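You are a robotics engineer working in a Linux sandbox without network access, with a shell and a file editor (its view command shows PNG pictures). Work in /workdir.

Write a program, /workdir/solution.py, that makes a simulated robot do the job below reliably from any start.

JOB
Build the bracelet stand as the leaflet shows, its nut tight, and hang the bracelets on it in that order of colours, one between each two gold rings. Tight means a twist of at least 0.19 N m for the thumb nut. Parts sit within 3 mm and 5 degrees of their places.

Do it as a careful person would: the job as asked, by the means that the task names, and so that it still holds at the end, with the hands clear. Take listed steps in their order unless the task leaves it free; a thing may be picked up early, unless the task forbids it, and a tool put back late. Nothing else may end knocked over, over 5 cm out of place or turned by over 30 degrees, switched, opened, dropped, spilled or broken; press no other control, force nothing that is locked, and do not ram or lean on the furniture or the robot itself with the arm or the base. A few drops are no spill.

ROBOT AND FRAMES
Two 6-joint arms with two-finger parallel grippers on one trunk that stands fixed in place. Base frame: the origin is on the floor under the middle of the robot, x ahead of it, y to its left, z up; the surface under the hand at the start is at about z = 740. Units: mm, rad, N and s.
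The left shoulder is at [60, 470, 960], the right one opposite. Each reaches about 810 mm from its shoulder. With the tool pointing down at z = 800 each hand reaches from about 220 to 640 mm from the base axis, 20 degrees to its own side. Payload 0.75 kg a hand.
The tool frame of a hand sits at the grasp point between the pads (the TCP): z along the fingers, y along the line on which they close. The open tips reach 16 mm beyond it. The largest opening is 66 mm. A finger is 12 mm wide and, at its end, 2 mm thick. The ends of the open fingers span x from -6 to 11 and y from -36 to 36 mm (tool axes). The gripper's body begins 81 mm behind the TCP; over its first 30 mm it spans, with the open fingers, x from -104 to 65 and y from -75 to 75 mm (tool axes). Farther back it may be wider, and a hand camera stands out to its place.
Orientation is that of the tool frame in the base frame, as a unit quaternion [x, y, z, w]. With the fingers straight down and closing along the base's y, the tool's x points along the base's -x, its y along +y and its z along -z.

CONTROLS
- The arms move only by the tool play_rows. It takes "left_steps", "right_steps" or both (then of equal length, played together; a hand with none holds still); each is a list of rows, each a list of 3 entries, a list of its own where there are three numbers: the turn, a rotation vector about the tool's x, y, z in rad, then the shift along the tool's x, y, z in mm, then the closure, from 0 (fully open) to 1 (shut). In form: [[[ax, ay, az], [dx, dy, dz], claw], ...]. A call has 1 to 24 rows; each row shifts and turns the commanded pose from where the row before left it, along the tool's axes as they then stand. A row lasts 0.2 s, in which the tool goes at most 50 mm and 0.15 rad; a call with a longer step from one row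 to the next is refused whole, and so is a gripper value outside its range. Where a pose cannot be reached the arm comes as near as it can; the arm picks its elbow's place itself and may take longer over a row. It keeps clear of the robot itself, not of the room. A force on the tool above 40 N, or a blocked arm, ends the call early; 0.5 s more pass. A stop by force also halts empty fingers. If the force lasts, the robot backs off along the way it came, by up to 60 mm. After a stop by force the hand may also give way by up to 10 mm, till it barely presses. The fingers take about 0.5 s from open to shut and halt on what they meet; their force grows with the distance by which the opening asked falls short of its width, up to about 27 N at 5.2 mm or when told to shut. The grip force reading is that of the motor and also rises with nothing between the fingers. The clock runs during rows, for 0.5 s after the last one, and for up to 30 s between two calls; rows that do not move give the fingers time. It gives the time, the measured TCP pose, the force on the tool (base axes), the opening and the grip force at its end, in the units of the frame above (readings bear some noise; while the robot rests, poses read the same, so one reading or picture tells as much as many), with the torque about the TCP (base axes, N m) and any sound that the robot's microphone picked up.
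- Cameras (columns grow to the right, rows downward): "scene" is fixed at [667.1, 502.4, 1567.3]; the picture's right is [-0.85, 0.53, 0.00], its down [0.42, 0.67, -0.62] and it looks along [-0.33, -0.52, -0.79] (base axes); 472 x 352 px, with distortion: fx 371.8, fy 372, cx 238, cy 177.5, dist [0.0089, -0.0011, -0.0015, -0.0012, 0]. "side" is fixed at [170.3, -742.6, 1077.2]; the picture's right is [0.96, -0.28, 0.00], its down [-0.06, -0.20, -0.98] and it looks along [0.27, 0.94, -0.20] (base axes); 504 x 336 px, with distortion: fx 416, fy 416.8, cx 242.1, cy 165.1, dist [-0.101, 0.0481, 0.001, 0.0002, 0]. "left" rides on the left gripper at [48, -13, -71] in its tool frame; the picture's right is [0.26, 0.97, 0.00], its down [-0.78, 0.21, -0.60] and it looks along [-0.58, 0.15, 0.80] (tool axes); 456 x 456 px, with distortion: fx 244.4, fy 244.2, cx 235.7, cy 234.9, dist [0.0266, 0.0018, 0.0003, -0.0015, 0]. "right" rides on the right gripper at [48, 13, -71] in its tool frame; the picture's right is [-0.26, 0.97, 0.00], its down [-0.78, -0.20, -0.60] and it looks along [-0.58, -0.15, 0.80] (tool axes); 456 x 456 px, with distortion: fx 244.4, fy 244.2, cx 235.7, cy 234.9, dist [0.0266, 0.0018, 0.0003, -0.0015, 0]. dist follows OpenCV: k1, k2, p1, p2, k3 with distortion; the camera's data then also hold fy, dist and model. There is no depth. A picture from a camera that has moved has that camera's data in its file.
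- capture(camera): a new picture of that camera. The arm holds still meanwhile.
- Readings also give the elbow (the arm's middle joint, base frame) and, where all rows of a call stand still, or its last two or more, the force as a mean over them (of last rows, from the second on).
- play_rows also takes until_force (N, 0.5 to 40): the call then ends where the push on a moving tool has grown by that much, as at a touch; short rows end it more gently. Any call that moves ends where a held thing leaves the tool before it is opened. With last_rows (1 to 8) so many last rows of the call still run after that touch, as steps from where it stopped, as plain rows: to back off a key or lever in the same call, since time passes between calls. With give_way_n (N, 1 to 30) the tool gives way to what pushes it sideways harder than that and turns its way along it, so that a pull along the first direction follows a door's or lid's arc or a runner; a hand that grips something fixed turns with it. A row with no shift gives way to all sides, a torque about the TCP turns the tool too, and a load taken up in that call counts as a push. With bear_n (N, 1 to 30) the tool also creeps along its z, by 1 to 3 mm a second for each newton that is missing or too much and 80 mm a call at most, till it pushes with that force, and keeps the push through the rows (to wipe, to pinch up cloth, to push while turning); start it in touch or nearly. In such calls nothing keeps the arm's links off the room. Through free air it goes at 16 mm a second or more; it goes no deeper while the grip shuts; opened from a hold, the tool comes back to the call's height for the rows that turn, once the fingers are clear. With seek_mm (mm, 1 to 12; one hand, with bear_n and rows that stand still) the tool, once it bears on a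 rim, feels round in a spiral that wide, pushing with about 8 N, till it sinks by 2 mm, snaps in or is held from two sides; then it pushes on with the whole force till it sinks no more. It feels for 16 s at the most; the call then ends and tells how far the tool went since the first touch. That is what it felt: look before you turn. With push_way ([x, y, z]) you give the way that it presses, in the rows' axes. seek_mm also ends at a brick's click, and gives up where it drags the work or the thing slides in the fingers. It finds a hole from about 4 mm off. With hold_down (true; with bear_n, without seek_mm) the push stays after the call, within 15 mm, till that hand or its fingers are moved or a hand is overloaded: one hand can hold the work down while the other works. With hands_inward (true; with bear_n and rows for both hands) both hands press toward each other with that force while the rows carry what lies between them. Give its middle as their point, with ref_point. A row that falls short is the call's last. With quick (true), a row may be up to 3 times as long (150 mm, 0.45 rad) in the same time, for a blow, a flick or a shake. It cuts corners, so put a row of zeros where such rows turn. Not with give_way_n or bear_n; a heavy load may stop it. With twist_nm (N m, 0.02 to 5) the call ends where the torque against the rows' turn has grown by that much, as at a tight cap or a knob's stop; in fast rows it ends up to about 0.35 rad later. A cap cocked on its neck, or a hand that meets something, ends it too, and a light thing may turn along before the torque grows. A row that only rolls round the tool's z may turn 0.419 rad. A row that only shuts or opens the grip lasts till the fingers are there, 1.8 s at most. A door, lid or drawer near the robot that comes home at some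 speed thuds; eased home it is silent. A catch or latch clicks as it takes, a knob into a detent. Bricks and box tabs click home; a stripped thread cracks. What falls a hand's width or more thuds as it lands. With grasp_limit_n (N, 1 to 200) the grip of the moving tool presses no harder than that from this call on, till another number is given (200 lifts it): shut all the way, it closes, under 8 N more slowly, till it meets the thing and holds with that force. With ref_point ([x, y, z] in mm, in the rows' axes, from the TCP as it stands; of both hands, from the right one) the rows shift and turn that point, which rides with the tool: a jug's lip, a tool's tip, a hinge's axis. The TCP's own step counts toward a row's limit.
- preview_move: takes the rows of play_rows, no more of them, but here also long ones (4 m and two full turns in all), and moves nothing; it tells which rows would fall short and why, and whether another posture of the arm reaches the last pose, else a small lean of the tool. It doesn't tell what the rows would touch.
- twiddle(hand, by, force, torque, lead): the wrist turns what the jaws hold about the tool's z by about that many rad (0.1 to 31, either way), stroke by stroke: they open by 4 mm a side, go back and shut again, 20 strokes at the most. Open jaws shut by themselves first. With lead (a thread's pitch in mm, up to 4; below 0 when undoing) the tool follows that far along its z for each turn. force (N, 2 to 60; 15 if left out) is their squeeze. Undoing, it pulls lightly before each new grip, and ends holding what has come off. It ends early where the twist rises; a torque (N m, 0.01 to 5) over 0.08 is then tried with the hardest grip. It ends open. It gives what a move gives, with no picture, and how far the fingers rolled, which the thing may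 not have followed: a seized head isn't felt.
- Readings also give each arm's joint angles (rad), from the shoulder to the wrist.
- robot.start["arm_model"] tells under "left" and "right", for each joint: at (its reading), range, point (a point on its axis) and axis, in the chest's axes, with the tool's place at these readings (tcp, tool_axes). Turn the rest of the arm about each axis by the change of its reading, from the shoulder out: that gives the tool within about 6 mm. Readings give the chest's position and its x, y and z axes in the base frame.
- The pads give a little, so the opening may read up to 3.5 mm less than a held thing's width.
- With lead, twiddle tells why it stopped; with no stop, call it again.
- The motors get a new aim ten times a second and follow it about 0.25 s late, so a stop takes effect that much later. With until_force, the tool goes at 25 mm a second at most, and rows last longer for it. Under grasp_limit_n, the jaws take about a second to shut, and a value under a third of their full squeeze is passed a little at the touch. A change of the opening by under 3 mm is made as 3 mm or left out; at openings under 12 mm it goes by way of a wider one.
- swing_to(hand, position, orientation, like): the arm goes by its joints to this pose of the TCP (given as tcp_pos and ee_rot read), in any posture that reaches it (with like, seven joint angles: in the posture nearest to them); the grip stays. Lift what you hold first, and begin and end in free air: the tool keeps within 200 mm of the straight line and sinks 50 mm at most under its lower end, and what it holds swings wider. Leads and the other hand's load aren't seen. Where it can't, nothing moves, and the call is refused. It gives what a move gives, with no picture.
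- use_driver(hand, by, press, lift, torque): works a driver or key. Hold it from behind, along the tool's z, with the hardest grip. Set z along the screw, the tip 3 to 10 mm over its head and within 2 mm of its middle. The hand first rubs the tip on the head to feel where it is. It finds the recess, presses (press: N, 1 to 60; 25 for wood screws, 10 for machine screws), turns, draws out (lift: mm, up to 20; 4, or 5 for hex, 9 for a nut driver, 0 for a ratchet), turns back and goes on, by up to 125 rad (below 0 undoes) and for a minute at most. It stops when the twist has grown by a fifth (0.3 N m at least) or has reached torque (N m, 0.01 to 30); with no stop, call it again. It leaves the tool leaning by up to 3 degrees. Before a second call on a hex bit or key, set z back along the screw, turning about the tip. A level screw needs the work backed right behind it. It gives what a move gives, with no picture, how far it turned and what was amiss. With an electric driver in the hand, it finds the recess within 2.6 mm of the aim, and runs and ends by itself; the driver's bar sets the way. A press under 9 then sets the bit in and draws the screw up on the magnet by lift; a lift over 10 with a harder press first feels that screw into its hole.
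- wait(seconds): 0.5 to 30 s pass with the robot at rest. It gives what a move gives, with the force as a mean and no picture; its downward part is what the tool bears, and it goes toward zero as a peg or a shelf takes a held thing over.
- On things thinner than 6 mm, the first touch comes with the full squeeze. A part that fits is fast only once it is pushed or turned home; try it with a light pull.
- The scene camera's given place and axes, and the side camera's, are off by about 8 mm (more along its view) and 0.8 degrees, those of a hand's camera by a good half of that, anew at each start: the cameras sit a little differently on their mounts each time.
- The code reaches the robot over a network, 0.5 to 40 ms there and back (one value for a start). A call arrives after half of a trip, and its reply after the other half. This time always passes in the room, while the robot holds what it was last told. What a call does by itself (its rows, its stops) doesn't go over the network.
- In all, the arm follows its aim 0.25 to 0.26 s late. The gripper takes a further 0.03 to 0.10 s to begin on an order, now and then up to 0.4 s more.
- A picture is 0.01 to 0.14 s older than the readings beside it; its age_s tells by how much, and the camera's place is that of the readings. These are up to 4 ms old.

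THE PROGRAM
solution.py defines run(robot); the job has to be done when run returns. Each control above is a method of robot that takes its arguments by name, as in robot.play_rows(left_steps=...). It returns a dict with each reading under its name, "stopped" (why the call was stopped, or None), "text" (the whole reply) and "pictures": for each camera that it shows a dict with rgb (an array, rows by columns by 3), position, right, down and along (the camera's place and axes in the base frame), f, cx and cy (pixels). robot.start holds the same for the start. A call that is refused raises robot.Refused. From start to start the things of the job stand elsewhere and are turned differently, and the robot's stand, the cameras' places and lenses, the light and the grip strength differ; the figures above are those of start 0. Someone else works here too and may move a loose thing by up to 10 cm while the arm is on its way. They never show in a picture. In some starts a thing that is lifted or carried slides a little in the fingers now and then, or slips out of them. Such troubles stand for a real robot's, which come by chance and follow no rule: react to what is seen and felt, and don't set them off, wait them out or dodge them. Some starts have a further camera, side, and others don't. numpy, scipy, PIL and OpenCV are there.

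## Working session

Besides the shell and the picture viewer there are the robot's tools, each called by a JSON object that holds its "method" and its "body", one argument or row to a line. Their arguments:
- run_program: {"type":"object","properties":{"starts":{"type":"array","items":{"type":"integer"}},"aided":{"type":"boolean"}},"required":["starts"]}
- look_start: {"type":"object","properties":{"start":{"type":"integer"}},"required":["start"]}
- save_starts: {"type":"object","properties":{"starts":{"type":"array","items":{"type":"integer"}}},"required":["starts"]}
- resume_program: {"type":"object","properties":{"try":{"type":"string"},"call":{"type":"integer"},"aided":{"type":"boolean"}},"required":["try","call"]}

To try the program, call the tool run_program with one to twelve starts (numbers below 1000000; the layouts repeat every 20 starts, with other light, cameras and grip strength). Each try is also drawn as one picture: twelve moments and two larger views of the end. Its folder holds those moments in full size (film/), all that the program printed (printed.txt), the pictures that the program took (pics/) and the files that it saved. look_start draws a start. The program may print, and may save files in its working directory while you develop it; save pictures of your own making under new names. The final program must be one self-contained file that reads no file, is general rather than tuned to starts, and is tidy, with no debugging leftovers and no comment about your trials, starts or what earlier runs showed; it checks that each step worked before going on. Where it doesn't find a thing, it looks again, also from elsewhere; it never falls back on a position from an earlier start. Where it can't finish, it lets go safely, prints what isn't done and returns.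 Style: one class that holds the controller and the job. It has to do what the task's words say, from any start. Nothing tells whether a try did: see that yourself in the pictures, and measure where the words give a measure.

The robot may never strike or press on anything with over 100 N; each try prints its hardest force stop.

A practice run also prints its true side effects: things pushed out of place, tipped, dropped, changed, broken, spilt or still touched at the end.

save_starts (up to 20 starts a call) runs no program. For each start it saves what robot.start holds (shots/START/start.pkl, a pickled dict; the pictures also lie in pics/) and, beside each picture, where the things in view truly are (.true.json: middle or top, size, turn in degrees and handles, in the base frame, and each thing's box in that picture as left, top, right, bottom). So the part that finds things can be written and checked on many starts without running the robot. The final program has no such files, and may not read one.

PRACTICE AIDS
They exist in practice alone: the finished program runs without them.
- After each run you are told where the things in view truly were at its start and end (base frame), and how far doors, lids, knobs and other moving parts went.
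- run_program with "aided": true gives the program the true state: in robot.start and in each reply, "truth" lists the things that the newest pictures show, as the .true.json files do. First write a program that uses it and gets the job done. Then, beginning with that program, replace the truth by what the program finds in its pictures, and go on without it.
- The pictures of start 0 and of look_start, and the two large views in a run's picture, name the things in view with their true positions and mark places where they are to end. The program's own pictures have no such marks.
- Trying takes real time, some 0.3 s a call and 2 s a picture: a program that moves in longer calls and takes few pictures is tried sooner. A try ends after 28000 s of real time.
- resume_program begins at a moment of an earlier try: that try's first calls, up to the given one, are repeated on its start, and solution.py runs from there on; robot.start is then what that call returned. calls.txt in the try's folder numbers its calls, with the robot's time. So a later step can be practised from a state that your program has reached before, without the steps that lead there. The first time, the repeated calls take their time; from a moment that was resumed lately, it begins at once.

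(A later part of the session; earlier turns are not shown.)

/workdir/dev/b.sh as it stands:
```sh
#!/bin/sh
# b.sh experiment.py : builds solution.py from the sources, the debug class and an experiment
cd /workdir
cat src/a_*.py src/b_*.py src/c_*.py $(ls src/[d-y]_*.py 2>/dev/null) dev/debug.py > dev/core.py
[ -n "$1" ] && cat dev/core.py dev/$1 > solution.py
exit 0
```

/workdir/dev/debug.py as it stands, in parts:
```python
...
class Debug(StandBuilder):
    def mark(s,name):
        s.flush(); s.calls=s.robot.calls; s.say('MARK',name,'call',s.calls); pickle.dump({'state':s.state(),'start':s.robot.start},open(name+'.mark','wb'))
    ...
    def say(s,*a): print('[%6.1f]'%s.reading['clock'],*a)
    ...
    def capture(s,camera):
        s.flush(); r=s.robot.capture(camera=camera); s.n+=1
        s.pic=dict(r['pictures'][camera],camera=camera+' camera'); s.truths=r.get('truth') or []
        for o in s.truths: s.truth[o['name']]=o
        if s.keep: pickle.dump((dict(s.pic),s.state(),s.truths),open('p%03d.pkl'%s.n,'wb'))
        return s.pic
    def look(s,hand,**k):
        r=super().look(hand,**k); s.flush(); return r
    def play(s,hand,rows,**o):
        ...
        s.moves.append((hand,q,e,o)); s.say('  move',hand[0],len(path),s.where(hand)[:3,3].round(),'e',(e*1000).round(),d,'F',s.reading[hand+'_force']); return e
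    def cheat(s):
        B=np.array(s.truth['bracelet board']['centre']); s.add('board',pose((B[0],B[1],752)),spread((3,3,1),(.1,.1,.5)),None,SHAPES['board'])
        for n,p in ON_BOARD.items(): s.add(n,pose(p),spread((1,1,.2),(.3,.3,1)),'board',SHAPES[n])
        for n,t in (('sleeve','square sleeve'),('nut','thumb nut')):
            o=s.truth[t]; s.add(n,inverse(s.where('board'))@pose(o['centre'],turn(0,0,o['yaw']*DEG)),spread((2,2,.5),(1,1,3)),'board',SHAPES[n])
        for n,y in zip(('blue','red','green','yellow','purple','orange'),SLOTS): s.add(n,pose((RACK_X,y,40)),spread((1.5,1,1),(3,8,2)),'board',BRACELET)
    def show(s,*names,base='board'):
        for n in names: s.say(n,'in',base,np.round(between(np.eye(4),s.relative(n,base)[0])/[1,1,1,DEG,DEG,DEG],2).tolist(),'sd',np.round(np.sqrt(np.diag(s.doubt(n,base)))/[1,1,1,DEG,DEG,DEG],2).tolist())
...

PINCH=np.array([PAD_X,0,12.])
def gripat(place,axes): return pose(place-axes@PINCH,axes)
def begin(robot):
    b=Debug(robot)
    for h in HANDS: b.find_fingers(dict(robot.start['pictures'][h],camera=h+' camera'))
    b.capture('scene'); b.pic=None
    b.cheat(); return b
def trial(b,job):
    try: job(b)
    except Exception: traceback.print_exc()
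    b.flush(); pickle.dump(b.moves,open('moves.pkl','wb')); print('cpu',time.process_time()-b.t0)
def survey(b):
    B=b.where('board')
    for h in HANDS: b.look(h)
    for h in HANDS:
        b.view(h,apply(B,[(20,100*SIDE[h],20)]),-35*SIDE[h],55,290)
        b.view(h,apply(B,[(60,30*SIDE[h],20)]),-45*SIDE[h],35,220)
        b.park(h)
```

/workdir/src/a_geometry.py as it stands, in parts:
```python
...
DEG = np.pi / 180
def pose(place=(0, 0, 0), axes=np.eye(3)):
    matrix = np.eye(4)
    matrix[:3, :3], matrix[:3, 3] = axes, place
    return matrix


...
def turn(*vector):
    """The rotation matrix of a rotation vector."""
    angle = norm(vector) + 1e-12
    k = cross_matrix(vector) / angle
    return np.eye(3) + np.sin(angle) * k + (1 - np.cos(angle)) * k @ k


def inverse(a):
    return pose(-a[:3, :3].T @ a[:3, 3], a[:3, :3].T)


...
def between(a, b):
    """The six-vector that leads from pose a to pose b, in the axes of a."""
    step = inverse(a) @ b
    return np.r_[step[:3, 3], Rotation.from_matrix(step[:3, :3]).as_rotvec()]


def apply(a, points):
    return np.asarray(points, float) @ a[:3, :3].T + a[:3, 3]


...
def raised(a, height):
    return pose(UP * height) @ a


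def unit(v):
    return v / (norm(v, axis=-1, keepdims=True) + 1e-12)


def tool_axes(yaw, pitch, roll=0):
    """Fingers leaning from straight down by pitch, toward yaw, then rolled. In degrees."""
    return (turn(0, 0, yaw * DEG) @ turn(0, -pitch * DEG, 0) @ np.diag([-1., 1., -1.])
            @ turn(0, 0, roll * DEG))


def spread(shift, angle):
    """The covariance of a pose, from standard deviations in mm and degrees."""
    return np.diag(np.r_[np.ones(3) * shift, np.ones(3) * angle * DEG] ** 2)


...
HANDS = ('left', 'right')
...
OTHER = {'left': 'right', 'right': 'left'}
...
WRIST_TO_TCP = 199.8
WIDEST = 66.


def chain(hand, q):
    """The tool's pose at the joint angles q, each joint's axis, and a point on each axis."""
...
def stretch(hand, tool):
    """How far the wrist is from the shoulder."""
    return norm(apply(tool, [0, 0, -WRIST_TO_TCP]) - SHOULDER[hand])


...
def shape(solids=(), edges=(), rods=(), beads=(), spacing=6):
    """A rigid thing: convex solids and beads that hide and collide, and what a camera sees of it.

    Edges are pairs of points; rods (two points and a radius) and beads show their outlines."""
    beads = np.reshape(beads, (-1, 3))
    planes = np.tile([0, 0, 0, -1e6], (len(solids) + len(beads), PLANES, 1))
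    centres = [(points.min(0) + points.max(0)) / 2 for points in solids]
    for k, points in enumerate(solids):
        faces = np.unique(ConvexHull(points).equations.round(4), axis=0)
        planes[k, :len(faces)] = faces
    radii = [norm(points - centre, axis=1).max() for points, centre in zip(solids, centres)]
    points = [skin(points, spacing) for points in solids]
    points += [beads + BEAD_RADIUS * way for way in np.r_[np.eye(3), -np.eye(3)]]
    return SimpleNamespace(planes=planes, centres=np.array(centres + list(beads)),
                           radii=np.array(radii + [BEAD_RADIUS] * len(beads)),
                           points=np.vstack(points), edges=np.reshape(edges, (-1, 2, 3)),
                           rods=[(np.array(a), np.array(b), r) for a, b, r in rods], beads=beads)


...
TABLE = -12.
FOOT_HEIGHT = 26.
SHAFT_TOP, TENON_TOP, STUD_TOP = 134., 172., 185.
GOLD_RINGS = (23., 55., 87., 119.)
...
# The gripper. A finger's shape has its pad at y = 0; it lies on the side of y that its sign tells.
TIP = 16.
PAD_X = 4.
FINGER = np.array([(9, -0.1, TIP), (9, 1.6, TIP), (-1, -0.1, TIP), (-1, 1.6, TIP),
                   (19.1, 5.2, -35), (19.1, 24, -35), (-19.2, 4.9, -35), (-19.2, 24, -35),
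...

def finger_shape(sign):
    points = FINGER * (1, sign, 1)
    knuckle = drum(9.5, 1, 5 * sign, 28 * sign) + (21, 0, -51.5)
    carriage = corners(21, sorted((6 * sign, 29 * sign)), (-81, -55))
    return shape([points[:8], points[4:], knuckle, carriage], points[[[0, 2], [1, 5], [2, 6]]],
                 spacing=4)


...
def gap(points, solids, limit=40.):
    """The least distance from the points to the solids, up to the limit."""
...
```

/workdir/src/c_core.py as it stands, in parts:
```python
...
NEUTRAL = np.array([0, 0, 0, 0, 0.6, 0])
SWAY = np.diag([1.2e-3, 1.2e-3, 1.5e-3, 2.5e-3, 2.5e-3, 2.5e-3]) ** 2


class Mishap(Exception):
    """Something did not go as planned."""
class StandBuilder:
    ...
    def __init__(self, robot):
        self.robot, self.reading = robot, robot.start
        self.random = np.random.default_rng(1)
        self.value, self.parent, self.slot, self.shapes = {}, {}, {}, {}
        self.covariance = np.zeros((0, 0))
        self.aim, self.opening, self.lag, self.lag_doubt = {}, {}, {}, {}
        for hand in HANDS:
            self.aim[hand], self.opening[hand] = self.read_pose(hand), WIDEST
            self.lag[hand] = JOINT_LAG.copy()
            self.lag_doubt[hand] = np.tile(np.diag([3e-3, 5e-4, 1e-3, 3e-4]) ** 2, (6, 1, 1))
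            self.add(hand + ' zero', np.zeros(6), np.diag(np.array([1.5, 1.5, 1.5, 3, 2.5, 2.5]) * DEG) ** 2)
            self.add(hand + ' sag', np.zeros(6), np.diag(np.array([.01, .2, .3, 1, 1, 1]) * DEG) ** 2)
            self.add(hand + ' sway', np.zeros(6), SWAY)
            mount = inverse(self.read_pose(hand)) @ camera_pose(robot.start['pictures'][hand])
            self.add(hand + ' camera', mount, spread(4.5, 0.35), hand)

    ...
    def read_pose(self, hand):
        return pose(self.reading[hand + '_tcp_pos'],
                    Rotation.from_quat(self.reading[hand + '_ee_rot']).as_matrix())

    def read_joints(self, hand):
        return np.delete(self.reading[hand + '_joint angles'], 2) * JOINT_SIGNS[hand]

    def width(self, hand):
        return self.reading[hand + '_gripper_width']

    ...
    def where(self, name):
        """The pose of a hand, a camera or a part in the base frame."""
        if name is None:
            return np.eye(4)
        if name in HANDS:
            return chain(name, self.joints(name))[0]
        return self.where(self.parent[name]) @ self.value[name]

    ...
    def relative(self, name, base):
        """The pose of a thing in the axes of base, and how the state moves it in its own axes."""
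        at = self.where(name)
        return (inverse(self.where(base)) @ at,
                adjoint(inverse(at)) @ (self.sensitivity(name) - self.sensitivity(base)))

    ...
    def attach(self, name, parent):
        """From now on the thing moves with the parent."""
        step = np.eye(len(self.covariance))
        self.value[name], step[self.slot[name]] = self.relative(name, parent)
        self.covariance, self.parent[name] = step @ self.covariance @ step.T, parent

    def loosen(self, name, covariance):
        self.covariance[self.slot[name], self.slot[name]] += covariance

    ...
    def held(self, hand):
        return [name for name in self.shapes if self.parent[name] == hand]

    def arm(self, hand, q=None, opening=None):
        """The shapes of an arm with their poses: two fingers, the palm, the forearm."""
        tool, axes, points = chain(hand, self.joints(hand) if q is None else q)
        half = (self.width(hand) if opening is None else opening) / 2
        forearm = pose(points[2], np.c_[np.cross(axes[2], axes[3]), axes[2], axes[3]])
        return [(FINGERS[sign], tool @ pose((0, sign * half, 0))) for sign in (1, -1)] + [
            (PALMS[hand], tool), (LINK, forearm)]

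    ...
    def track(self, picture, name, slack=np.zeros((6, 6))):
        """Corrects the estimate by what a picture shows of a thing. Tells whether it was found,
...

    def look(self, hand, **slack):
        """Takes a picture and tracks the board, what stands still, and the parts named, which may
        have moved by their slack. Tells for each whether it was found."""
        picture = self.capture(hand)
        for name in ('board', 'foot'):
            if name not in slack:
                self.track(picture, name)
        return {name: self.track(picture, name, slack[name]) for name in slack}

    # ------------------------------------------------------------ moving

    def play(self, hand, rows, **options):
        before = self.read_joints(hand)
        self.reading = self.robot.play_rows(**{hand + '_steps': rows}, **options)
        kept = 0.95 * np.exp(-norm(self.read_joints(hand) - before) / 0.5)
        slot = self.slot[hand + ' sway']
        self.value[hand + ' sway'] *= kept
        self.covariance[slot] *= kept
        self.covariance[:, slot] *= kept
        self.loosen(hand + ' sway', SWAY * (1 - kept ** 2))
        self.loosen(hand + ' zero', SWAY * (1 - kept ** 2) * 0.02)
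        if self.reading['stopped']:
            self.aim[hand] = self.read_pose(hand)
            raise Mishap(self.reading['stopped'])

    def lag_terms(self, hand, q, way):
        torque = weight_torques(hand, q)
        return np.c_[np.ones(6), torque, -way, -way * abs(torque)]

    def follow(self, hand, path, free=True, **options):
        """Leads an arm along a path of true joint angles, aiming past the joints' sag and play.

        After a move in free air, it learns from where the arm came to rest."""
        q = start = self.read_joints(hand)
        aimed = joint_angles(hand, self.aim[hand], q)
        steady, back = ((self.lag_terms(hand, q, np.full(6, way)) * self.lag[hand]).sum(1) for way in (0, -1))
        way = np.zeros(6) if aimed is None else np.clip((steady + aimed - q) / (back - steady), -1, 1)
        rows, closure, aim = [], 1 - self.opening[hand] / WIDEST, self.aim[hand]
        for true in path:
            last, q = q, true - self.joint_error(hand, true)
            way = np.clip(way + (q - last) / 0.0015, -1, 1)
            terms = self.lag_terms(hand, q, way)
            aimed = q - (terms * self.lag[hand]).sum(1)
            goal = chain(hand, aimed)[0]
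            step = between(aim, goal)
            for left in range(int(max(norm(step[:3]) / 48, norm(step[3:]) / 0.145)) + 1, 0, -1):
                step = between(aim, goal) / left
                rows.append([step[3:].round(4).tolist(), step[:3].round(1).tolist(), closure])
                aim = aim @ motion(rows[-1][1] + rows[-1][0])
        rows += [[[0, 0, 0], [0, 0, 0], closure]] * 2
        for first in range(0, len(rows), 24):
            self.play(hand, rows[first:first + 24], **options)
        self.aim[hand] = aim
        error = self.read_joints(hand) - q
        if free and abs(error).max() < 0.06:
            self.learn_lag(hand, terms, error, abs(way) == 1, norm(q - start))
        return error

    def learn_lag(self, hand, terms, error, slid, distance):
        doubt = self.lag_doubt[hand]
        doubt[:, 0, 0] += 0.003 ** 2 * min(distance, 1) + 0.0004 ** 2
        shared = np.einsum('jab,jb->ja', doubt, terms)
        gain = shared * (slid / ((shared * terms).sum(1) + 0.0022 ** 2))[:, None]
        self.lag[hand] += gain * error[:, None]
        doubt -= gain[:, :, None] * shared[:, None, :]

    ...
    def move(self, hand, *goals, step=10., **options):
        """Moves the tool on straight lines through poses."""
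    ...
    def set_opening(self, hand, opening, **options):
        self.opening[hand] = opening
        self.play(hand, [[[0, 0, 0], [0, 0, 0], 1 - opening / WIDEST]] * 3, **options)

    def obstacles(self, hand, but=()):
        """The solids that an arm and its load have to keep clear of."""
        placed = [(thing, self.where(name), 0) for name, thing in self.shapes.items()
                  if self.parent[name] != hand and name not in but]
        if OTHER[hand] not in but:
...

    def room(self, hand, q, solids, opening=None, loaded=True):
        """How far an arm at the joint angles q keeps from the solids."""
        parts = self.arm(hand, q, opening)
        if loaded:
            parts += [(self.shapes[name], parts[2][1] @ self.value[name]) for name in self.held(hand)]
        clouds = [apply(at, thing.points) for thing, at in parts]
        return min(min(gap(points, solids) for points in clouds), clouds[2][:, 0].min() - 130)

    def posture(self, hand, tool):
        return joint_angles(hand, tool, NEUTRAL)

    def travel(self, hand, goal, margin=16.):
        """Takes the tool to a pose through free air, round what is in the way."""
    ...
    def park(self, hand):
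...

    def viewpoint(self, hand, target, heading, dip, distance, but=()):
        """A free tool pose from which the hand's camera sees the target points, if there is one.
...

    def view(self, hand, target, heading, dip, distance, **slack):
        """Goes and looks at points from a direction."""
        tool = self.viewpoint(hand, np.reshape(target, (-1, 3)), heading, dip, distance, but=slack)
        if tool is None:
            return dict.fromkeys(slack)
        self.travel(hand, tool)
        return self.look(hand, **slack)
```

View /workdir/v/a.png

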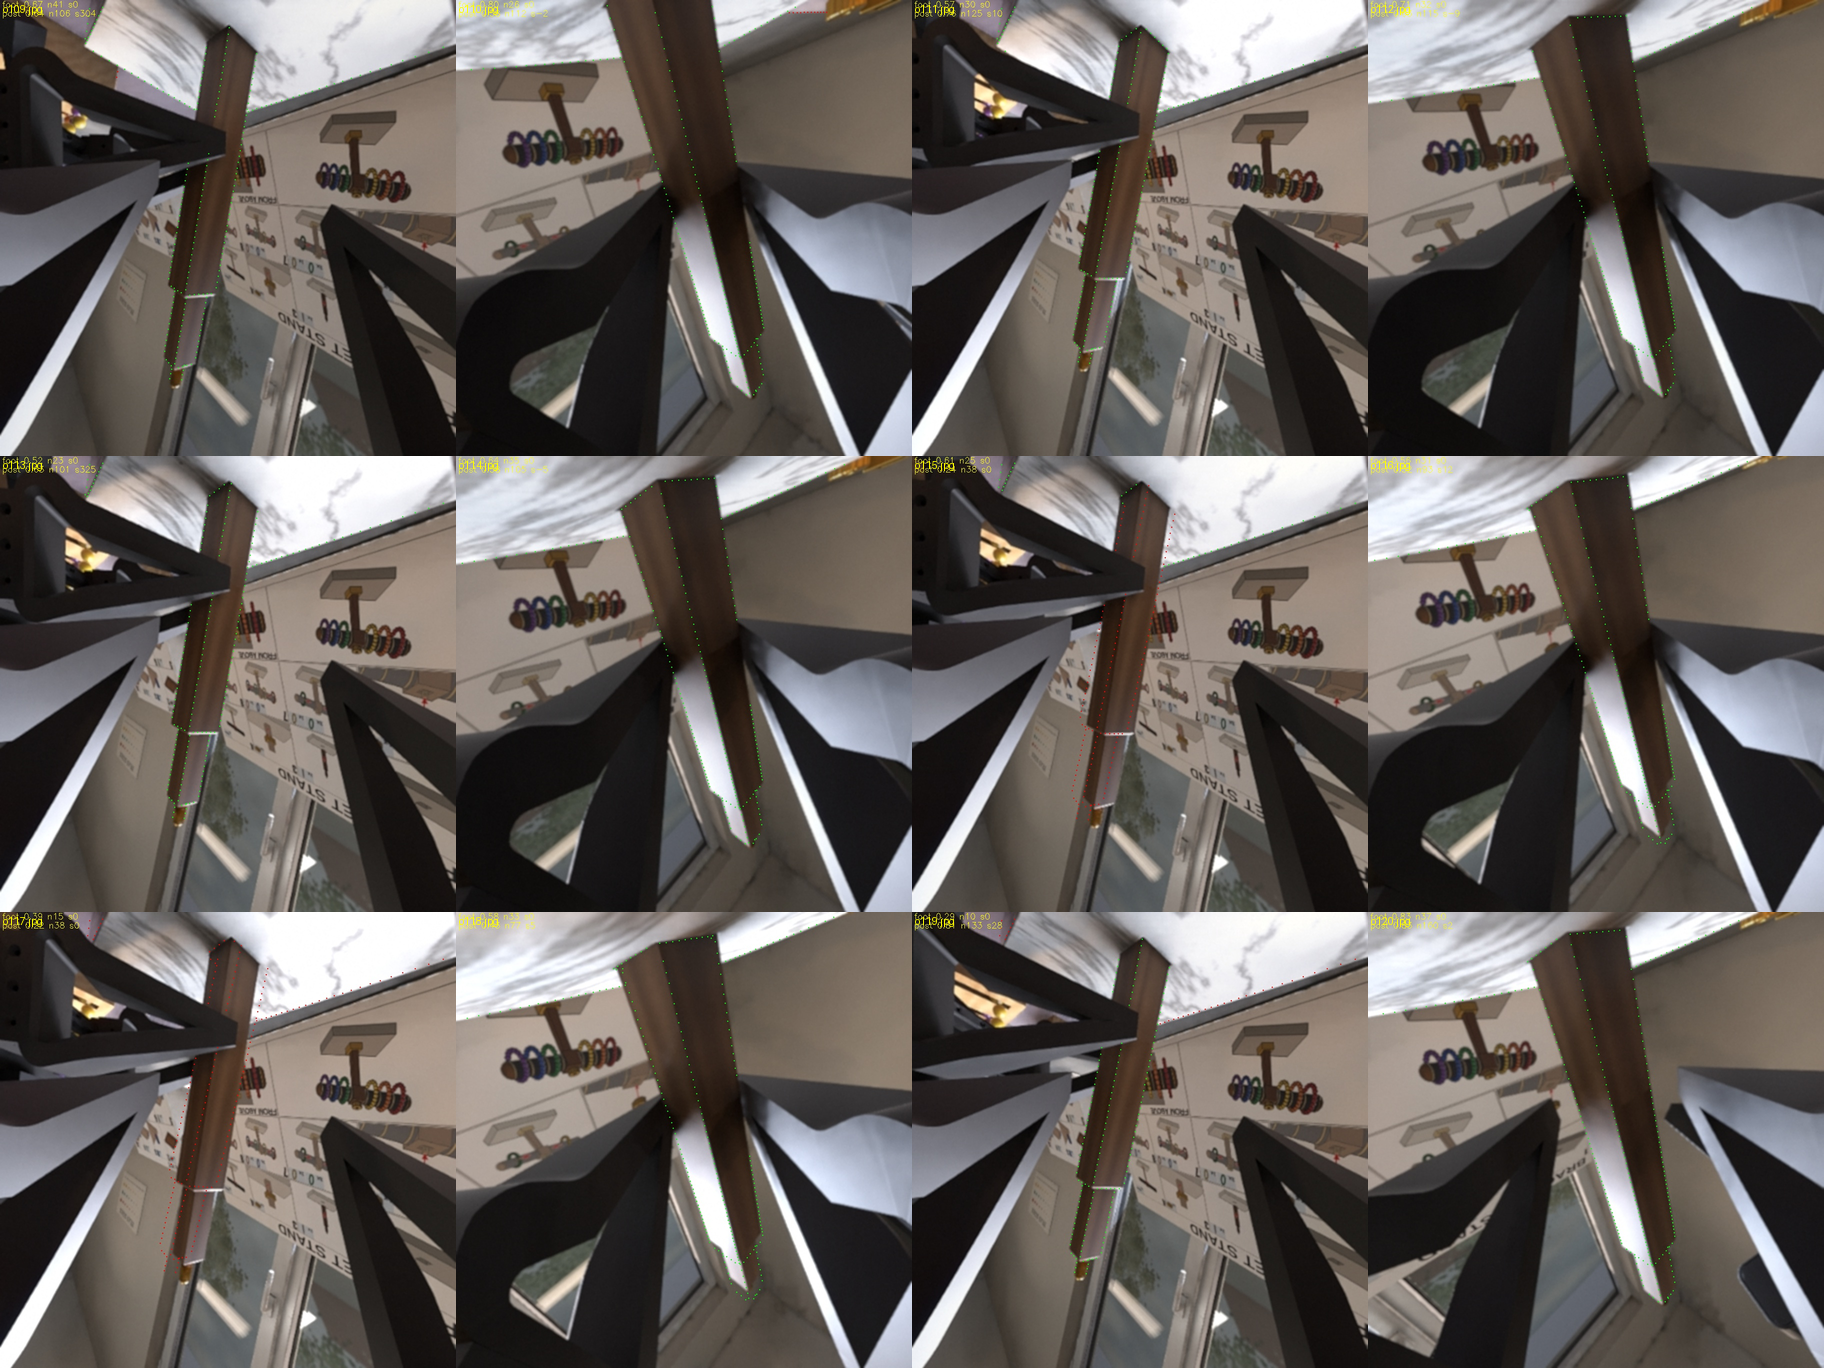

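```bash
cd /workdir; python3 - <<'EOF'
s=open('src/a_geometry.py').read()
s=s.replace("""TIP = 16.
PAD_X = 4.
""","""TIP = 16.
PINCH = np.array([4., 0., 15.])
""")
s=s.replace("FOOT_HEIGHT = 26.\n","FOOT_HEIGHT, HOLE_DEPTH = 26., 19.5\n")
s=s.replace("""def finger_shape(sign):""","""def pinching(place, *angles):
    \"\"\"The tool pose whose fingertips meet at a place; the angles are those of tool_axes.\"\"\"
    axes = tool_axes(*angles)
    return pose(place - axes @ PINCH, axes)


def finger_shape(sign):""")
s=s.replace("""def unit(v):""","""def spun(degrees):
    return pose(axes=turn(0, 0, degrees * DEG))


def unit(v):""")
open('src/a_geometry.py','w').write(s)

s=open('src/c_core.py').read()
a=s.index("    def look(self, hand, **slack):"); b=s.index("    # ------------------------------------------------------------ moving")
s=s[:a]+'''    def look(self, hand, *names, slack=1.):
        """Takes a picture and tracks the board, the foot and the parts named, which may have moved
        by about slack (mm). Tells for each whether it was found."""
        picture = self.capture(hand)
        self.track(picture, 'board')
        self.track(picture, 'foot', spread((1.5, 1.5, 0.01), (0.01, 0.01, 1)))
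        return {name: self.track(picture, name, spread(slack, slack * 80 / self.shapes[name].size))
                for name in names}

'''+s[b:]
s=s.replace("""        if self.reading['stopped']:
            self.aim[hand] = self.read_pose(hand)
            raise Mishap(self.reading['stopped'])
""","""        if self.reading['stopped']:
            self.aim[hand] = self.read_pose(hand)
            raise Mishap(self.reading['stopped'])

    def shake_up(self, hand):
        \"\"\"Allows for the joints' giving way under a push.\"\"\"
        self.loosen(hand + ' sway', STRAIN)
""")
s=s.replace("""        error = self.read_joints(hand) - q
        if free and abs(error).max() < 0.06:
            self.learn_lag(hand, terms, error, abs(way) == 1, norm(q - start))
""","""        error = self.read_joints(hand) - q
        if free and abs(error).max() < 0.06:
            self.learn_lag(hand, terms, error, abs(way) == 1, norm(q - start))
        if self.touching[hand] or not free:
            self.shake_up(hand)
        self.touching[hand] = not free
""")
s=s.replace("SWAY = np.diag([1.2e-3, 1.2e-3, 1.5e-3, 2.5e-3, 2.5e-3, 2.5e-3]) ** 2\n","SWAY = np.diag([1.2e-3, 1.2e-3, 1.5e-3, 2.5e-3, 2.5e-3, 2.5e-3]) ** 2\nSTRAIN = np.diag([2e-3, 2e-3, 3e-3, 8e-3, 8e-3, 6e-3]) ** 2\n")
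s=s.replace("        self.aim, self.opening, self.lag, self.lag_doubt = {}, {}, {}, {}\n","        self.aim, self.opening, self.lag, self.lag_doubt = {}, {}, {}, {}\n        self.touching = dict.fromkeys(HANDS, False)\n")
s=s.replace('''    def view(self, hand, target, heading, dip, distance, **slack):
        """Goes and looks at points from a direction."""
        tool = self.viewpoint(hand, np.reshape(target, (-1, 3)), heading, dip, distance, but=slack)
        if tool is None:
            return dict.fromkeys(slack)
        self.travel(hand, tool)
        return self.look(hand, **slack)
''','''    def view(self, hand, target, heading, dip, distance, *names, slack=1.):
        """Goes and looks at points from a direction."""
        tool = self.viewpoint(hand, np.reshape(target, (-1, 3)), heading, dip, distance, but=names)
        if tool is None:
            return dict.fromkeys(names)
        self.travel(hand, tool)
        return self.look(hand, *names, slack=slack)
''')
s=s.replace('''    def room(self, hand, q, solids, opening=None, loaded=True):
        """How far an arm at the joint angles q keeps from the solids."""
        parts = self.arm(hand, q, opening)
        if loaded:
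            parts += [(self.shapes[name], parts[2][1] @ self.value[name]) for name in self.held(hand)]
        clouds = [apply(at, thing.points) for thing, at in parts]
        return min(min(gap(points, solids) for points in clouds), clouds[2][:, 0].min() - 130)
''','''    def gaps(self, hand, q, solids, opening=None):
        """How far each finger, the palm and the forearm keep from the solids, at the joint angles q."""
        clouds = [apply(at, thing.points) for thing, at in self.arm(hand, q, opening)]
        gaps = np.array([gap(points, solids) for points in clouds])
        gaps[2] = min(gaps[2], clouds[2][:, 0].min() - TRUNK_X)
        return gaps

    def room(self, hand, q, solids):
        """How far an arm at the joint angles q, with its load, keeps from the solids."""
        loads = [gap(apply(chain(hand, q)[0] @ self.value[name], self.shapes[name].points), solids)
                 for name in self.held(hand)]
        return min(loads + list(self.gaps(hand, q, solids)))
''')
open('src/c_core.py','w').write(s)
s=open('src/a_geometry.py').read()
s=s.replace("WIDEST = 66.\n","WIDEST = 66.\nTRUNK_X = 130.\n")
s=s.replace("""                           points=np.vstack(points), edges""","""                           size=norm(np.ptp(np.vstack(points), axis=0)),
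                           points=np.vstack(points), edges""")
open('src/a_geometry.py','w').write(s)
s=open('dev/debug.py').read()
s=s.replace("def look(s,hand,**k):\n        r=super().look(hand,**k)","def look(s,hand,*a,**k):\n        r=super().look(hand,*a,**k)")
s=s.replace("PINCH=np.array([PAD_X,0,12.])\ndef gripat(place,axes): return pose(place-axes@PINCH,axes)\n","")
s=s.replace("    def cheat(s):","    def P(s,n,base): return np.round(between(np.eye(4),s.relative(n,base)[0])/[1,1,1,DEG,DEG,DEG],2).tolist()\n    def cheat(s):")
open('dev/debug.py','w').write(s)
EOF
cat > src/d_hands.py <<'EOF'

    # ------------------------------------------------------------ taking and placing

    def tool_for(self, name, at):
        """The tool pose that brings a held part to a pose."""
        return at @ inverse(self.value[name])

    def ease(self, hand, tools, opening, solids):
        """Rates tool poses by the room and the reach that they leave: below 6 they are of no use."""
        worst = np.inf
        for tool in tools:
            q = self.posture(hand, tool)
            if q is None:
                return -np.inf
            worst = min(worst, 606 - stretch(hand, tool), 6 + 60 * abs(q[4]),
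                        *self.gaps(hand, q, solids, opening) * (2.2, 2.2, 1, 1))
        return worst

    def reach(self, hand, name, grip, opening):
        """Brings the open fingers round a part; grip is the tool's pose in the part's axes."""
        def ready(distance):
            return self.where(name) @ grip @ pose((0, 0, -distance))

        self.set_opening(hand, opening)
        self.travel(hand, ready(55))
        if self.look(hand, name, slack=3)[name] is False:
            raise Mishap(f'the {name} is not where it was')
        self.move(hand, ready(55), ready(26))
        self.look(hand, name)
        self.move(hand, ready(20), ready(0), step=5)
        for _ in range(3):
            self.look(hand, name)
            if norm(between(self.where(hand), ready(0))[:3]) < 1.5:
                break
            self.move(hand, ready(0), step=3)

    def grip(self, hand, name, width):
        """Shuts the fingers on a part and checks that they hold it."""
        self.set_opening(hand, 0)
        if not width - 5 < self.width(hand) < width + 2:
            raise Mishap(f'the fingers missed the {name}')
        self.shake_up(hand)
        self.touching[hand] = True
        self.attach(name, hand)
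        self.loosen(name, spread(1, 160 / self.shapes[name].size))
        self.look(hand, name)

    def release(self, hand, name, onto, opening):
        self.attach(name, onto)
        self.set_opening(hand, opening)
        self.shake_up(hand)
        self.loosen(name, spread(1.5, 160 / self.shapes[name].size))

    def withdraw(self, hand, distance=45):
        self.move(hand, self.where(hand) @ pose((0, 0, -distance)), step=8)

    def watch(self, *names, slack=0.5):
        """Looks with both hands."""
        return [self.look(hand, *names, slack=slack) for hand in HANDS]

    def insert(self, hand, name, base, mouth):
        """Feels a held part into its mate, with light touches. At the pose mouth, in the axes of
        the mate, they just meet."""
        def above(height, aside=(0, 0)):
            return self.tool_for(name, self.where(base) @ pose((*aside, height)) @ mouth)

        names = [other for other in (base, name) if other != 'foot']
        for attempt in range(14):
            self.move(hand, above(9), step=4)
            self.move(hand, above(3.5), step=3)
            self.watch(*names)
            self.move(hand, above(-4.5, self.random.normal(size=2) * 0.06 * attempt), step=2, free=False)
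            self.watch(*names)
            self.say('PECK', name, self.P(name, base))
            if self.relative(name, base)[0][2, 3] < mouth[2, 3] - 2.2:
                return
        raise Mishap(f'the {name} does not go in')
EOF
cat > dev/x_all.py <<'EOF'
def run(robot): trial(begin(robot),job)
def post(b):
    b.reach('right','post',pinching((2,2,62),45,62),45)
    b.grip('right','post',25)
    b.move('right',raised(b.where('right'),45),step=5)
    b.look('right','post')
    hover=lambda z:b.tool_for('post',raised(b.where('foot'),z))
    b.travel('right',hover(25))
    b.view('left',apply(b.where('foot'),[(0,0,0),(0,0,80)]),-45,30,140,'post')
    b.look('right','post')
    b.insert('right','post','foot',np.eye(4))
    b.move('right',hover(-HOLE_DEPTH-1),step=3,free=False); b.watch('post'); b.show('post',base='foot')
    b.release('right','post','foot',45); b.watch('post'); b.show('post',base='foot')
    b.withdraw('right'); b.watch('post'); b.show('post',base='foot')
    b.park('right'); b.mark('post')
def sleeve(b):
    S=b.where('sleeve'); solids=b.obstacles('left',but=('sleeve','right'))
    G=[spun(90*k)@pinching((0,0,1),0,52) for k in range(4)]
    E=[b.ease('left',[S@g,S@g@pose((0,0,-55))],52,solids) for g in G]; b.say(E)
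    k=int(np.argmax(E))
    b.reach('left','sleeve',G[k],52)
    b.grip('left','sleeve',32); b.say('width',b.width('left'))
    b.move('left',raised(b.where('left'),45),step=5); b.look('left','sleeve'); b.show('sleeve',base='left')
    at=lambda z:pose((0,0,z))@spun(-90*k)
    hover=lambda z:b.tool_for('sleeve',b.where('post')@at(z))
    b.travel('left',hover(STUD_TOP+30))
    b.view('right',apply(b.where('post'),[(0,0,120),(0,0,220)]),70,15,150,'post','sleeve')
    b.watch('post','sleeve'); b.show('sleeve',base='post')
    b.move('left',hover(STUD_TOP+10),hover(STUD_TOP),step=5); b.watch('post','sleeve'); b.show('sleeve',base='post')
    b.insert('left','sleeve','post',at(SHAFT_TOP+8))
    for z in (110,70,40,HOLE_DEPTH+7):
        b.move('left',hover(z),step=5,free=False); b.watch('post','sleeve'); b.say(z,b.P('sleeve','post'),b.P('post','foot'))
    b.release('left','sleeve','post',50); b.watch('post','sleeve');b.say(z,b.P('sleeve','post'),b.P('post','foot'))
    b.withdraw('left'); b.watch('post','sleeve');b.say(z,b.P('sleeve','post'),b.P('post','foot'))
    b.park('right'); b.mark('sleeve')
def bar(b):
    h='left'; o=OTHER[h]
    S=b.where('bar'); solids=b.obstacles(h,but=('bar',o))
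    for y in (0,39):
      for roll in (90,-90):
        for p in (20,30,42,50):
            g=pinching((0,y,0),0,p,roll)@pose((0,0,6))
            b.say(y,roll,p,b.ease(h,[S@g,S@g@pose((0,0,-55))],60,solids),b.ease(h,[b.where('post')@pose((0,0,z))@g for z in (154,230)],60,solids))
    g=pinching((0,39,0),0,42,90)@pose((0,0,6))
    b.reach(h,'bar',g,62)
    b.grip(h,'bar',40); b.say('width',b.width(h)); b.show('bar',base=h)
    b.move(h,raised(b.where(h),45),step=5); b.look(h,'bar',slack=3); b.show('bar',base=h)
    b.view(o,apply(b.where('bar'),[(0,0,0),(0,-100,0)]),30,35,200,'bar',slack=4); b.show('bar',base=h); b.park(o)
    hover=lambda z:b.tool_for('bar',b.where('post')@pose((0,0,z)))
    b.travel(h,hover(STUD_TOP+45))
    b.view(o,apply(b.where('post'),[(0,0,150),(0,0,250)]),30,0,150,'post','bar',slack=3)
    b.watch('post','bar'); b.show('bar',base='post')
    b.move(h,hover(STUD_TOP+25),step=5); b.watch('post','bar'); b.show('bar',base='post')
    b.insert(h,'bar','post',pose((0,0,TENON_TOP+20)))
    for z in (175,160,SHAFT_TOP+19):
        b.move(h,hover(z),step=5,free=False); b.watch('post','bar'); b.say(z,b.P('bar','post'),b.P('post','foot'))
    b.release(h,'bar','post',62); b.watch('post','bar'); b.say(z,b.P('bar','post'),b.P('post','foot'))
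    b.withdraw(h); b.watch('post','bar'); b.say(z,b.P('bar','post'),b.P('post','foot'))
    b.park(o); b.mark('bar')
def job(b):
    survey(b); post(b); sleeve(b); bar(b)
EOF
dev/b.sh x_all.py
```

```text
(no output)
```

{"method": "run_program", "body": {
  "starts": [3],
  "aided": true
}}

```text
start 3: the program ran to its end; ended at 226 s after 185 calls; force stops 0; side effects: tbar shoe is still touched; picture: runs/015_start3/film.png
truly, at the start (base frame, mm): square post middle [538.0, -175.0, 846.0], turned -90.0 degrees; square sleeve middle [521.0, 312.0, 760.0], turned 178.0 degrees; velvet bar middle [330.0, 35.0, 780.0], turned -90.0 degrees; bead bracelet middle [427.0, 230.0, 792.0], turned -172.0 degrees; bead bracelet middle [427.0, -210.0, 792.0], turned -172.0 degrees; bead bracelet middle [427.0, -110.0, 792.0], turned -172.0 degrees; bead bracelet middle [427.0, 280.0, 792.0], turned -172.0 degrees; bead bracelet middle [427.0, 180.0, 792.0], turned -172.0 degrees; bead bracelet middle [427.0, -160.0, 792.0], turned -172.0 degrees; thumb nut middle [535.0, 260.0, 760.0], turned 90.0 degrees; bracelet board middle [435.0, 35.0, 761.0], turned -90.0 degrees; marble foot middle [495.0, 35.0, 765.0], turned -90.0 degrees; bracelet stand leaflet middle [712.0, -48.0, 873.0], turned -84.0 degrees
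truly, at the end (base frame, mm): square post middle [495.0, 35.0, 850.0], turned -89.0 degrees; square sleeve middle [495.0, 32.0, 904.0], turned -88.0 degrees; velvet bar middle [330.0, 35.0, 780.0], turned -90.0 degrees; bead bracelet middle [427.0, 229.0, 792.0], turned 90.0 degrees; bead bracelet middle [427.0, -211.0, 792.0], turned 90.0 degrees; bead bracelet middle [427.0, -111.0, 792.0], turned 90.0 degrees; bead bracelet middle [427.0, 279.0, 792.0], turned 90.0 degrees; bead bracelet middle [427.0, 179.0, 792.0], turned 90.0 degrees; bead bracelet middle [427.0, -161.0, 792.0], turned 90.0 degrees; thumb nut middle [535.0, 260.0, 760.0], turned 90.0 degrees; marble foot middle [495.0, 35.0, 765.0], turned -90.0 degrees; bracelet board middle [435.0, 35.0, 761.0], turned -90.0 degrees; bracelet stand leaflet middle [712.0, -48.0, 873.0], turned -84.0 degrees
918.] e [-1.  1.  7.  2.  2.  3.] [-1.3  1.3 -2.9] F [0.6, 2.2, -4.1]
[ 210.1]   move l 3 [482.  32. 916.] e [-1.  2. -7. -3.  5. -5.] [-0.  -0.9  0.9] F [-3.6, 8.2, 5.8]
[ 210.1]   pic 89 left  post:0.69/69/-1 sleeve:0.67/58/-15
[ 210.1]   pic 90 right board:0.66/83/0 foot:0.87/19/-7 post:0.76/47/10 sleeve:0.23/6/0
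[ 212.7]   move l 7 [483.  32. 913.] e [  1.  -5.  -6.   2.  -3. -21.] [ 1.4 -1.7  5.5] F [-0.7, 1.9, 7.8]
[ 212.7]   pic 91 left  post:0.79/74/-1 sleeve:0.65/54/-14
[ 212.7]   pic 92 right board:0.73/91/0 foot:0.85/18/-2 post:0.79/45/4 sleeve:0.25/6/0
[ 212.7] PECK sleeve [1.54, -1.72, 143.66, -0.99, -1.63, -89.62]
[ 214.8]   move l 4 [482.  34. 918.] e [ 1.  3.  3.  0. -2.  1.] [ 0.1  1.  -2.9] F [1.9, 0.0, -4.6]
[ 216.3]   move l 3 [483.  32. 917.] e [ 1.  1. -4.  3. -2. -8.] [ 1.2 -0.8  1.4] F [-3.4, 8.7, 4.2]
[ 216.3]   pic 93 left  post:0.74/73/-1 sleeve:0.67/57/-15
[ 216.3]   pic 94 right board:0.65/81/0 foot:0.85/18/-5 post:0.77/50/11 sleeve:0.22/6/0
[ 218.9]   move l 7 [482.  31. 912.] e [  2.  -4.  -6.   4.  -5. -20.] [ 2.1 -1.6  4.9] F [-0.1, 1.3, 6.1]
[ 218.9]   pic 95 left  post:0.79/75/-1 sleeve:0.64/54/-14
[ 218.9]   pic 96 right board:0.67/82/0 foot:0.86/18/-4 post:0.76/46/27 sleeve:0.24/5/0
[ 218.9] PECK sleeve [1.83, -2.2, 143.45, -0.86, -1.6, -89.7]
[ 221.0]   move l 4 [481.  33. 920.] e [-1.  1.  2.  2.  2. -0.] [-0.4  0.3 -1. ] F [3.0, -2.2, -4.1]
[ 222.7]   move l 4 [481.  31. 918.] e [-1. -3. -2.  2. -3. -9.] [ 0.  -1.7  2.7] F [-1.9, 6.3, 6.1]
[ 222.7]   pic 97 left  post:0.69/68/-1 sleeve:0.66/56/-14
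[ 222.7]   pic 98 right board:0.66/80/0 foot:0.86/18/-6 post:0.74/48/-4 sleeve:0.27/5/0
[ 225.5]   move l 8 [482.  29. 913.] e [ -2.  -6.  -7.   2.  -3. -20.] [ 0.2 -3.3  6.3] F [-2.0, 4.8, 7.7]
[ 225.5]   pic 99 left  post:0.71/74/-1 sleeve:0.64/54/-14
[ 225.5]   pic 100 right board:0.60/75/0 foot:0.87/18/1 post:0.73/44/43 sleeve:0.18/4/0
[ 225.5] PECK sleeve [0.03, -2.7, 144.2, -0.91, -1.81, -89.71]
Traceback (most recent call last):
  File "solution.py", line 1094, in trial
    try: job(b)
         ~~~^^^
  File "solution.py", line 1164, in job
    survey(b); post(b); sleeve(b); bar(b)
                        ~~~~~~^^^
  File "solution.py", line 1133, in sleeve
    b.insert('left','sleeve','post',at(SHAFT_TOP+8))
    ~~~~~~~~^^^^^^^^^^^^^^^^^^^^^^^^^^^^^^^^^^^^^^^^
  File "solution.py", line 1015, in insert
    raise Mishap(f'the {name} does not go in')
<run_path>.Mishap: the sleeve does not go in
cpu 19.209998469000002
```

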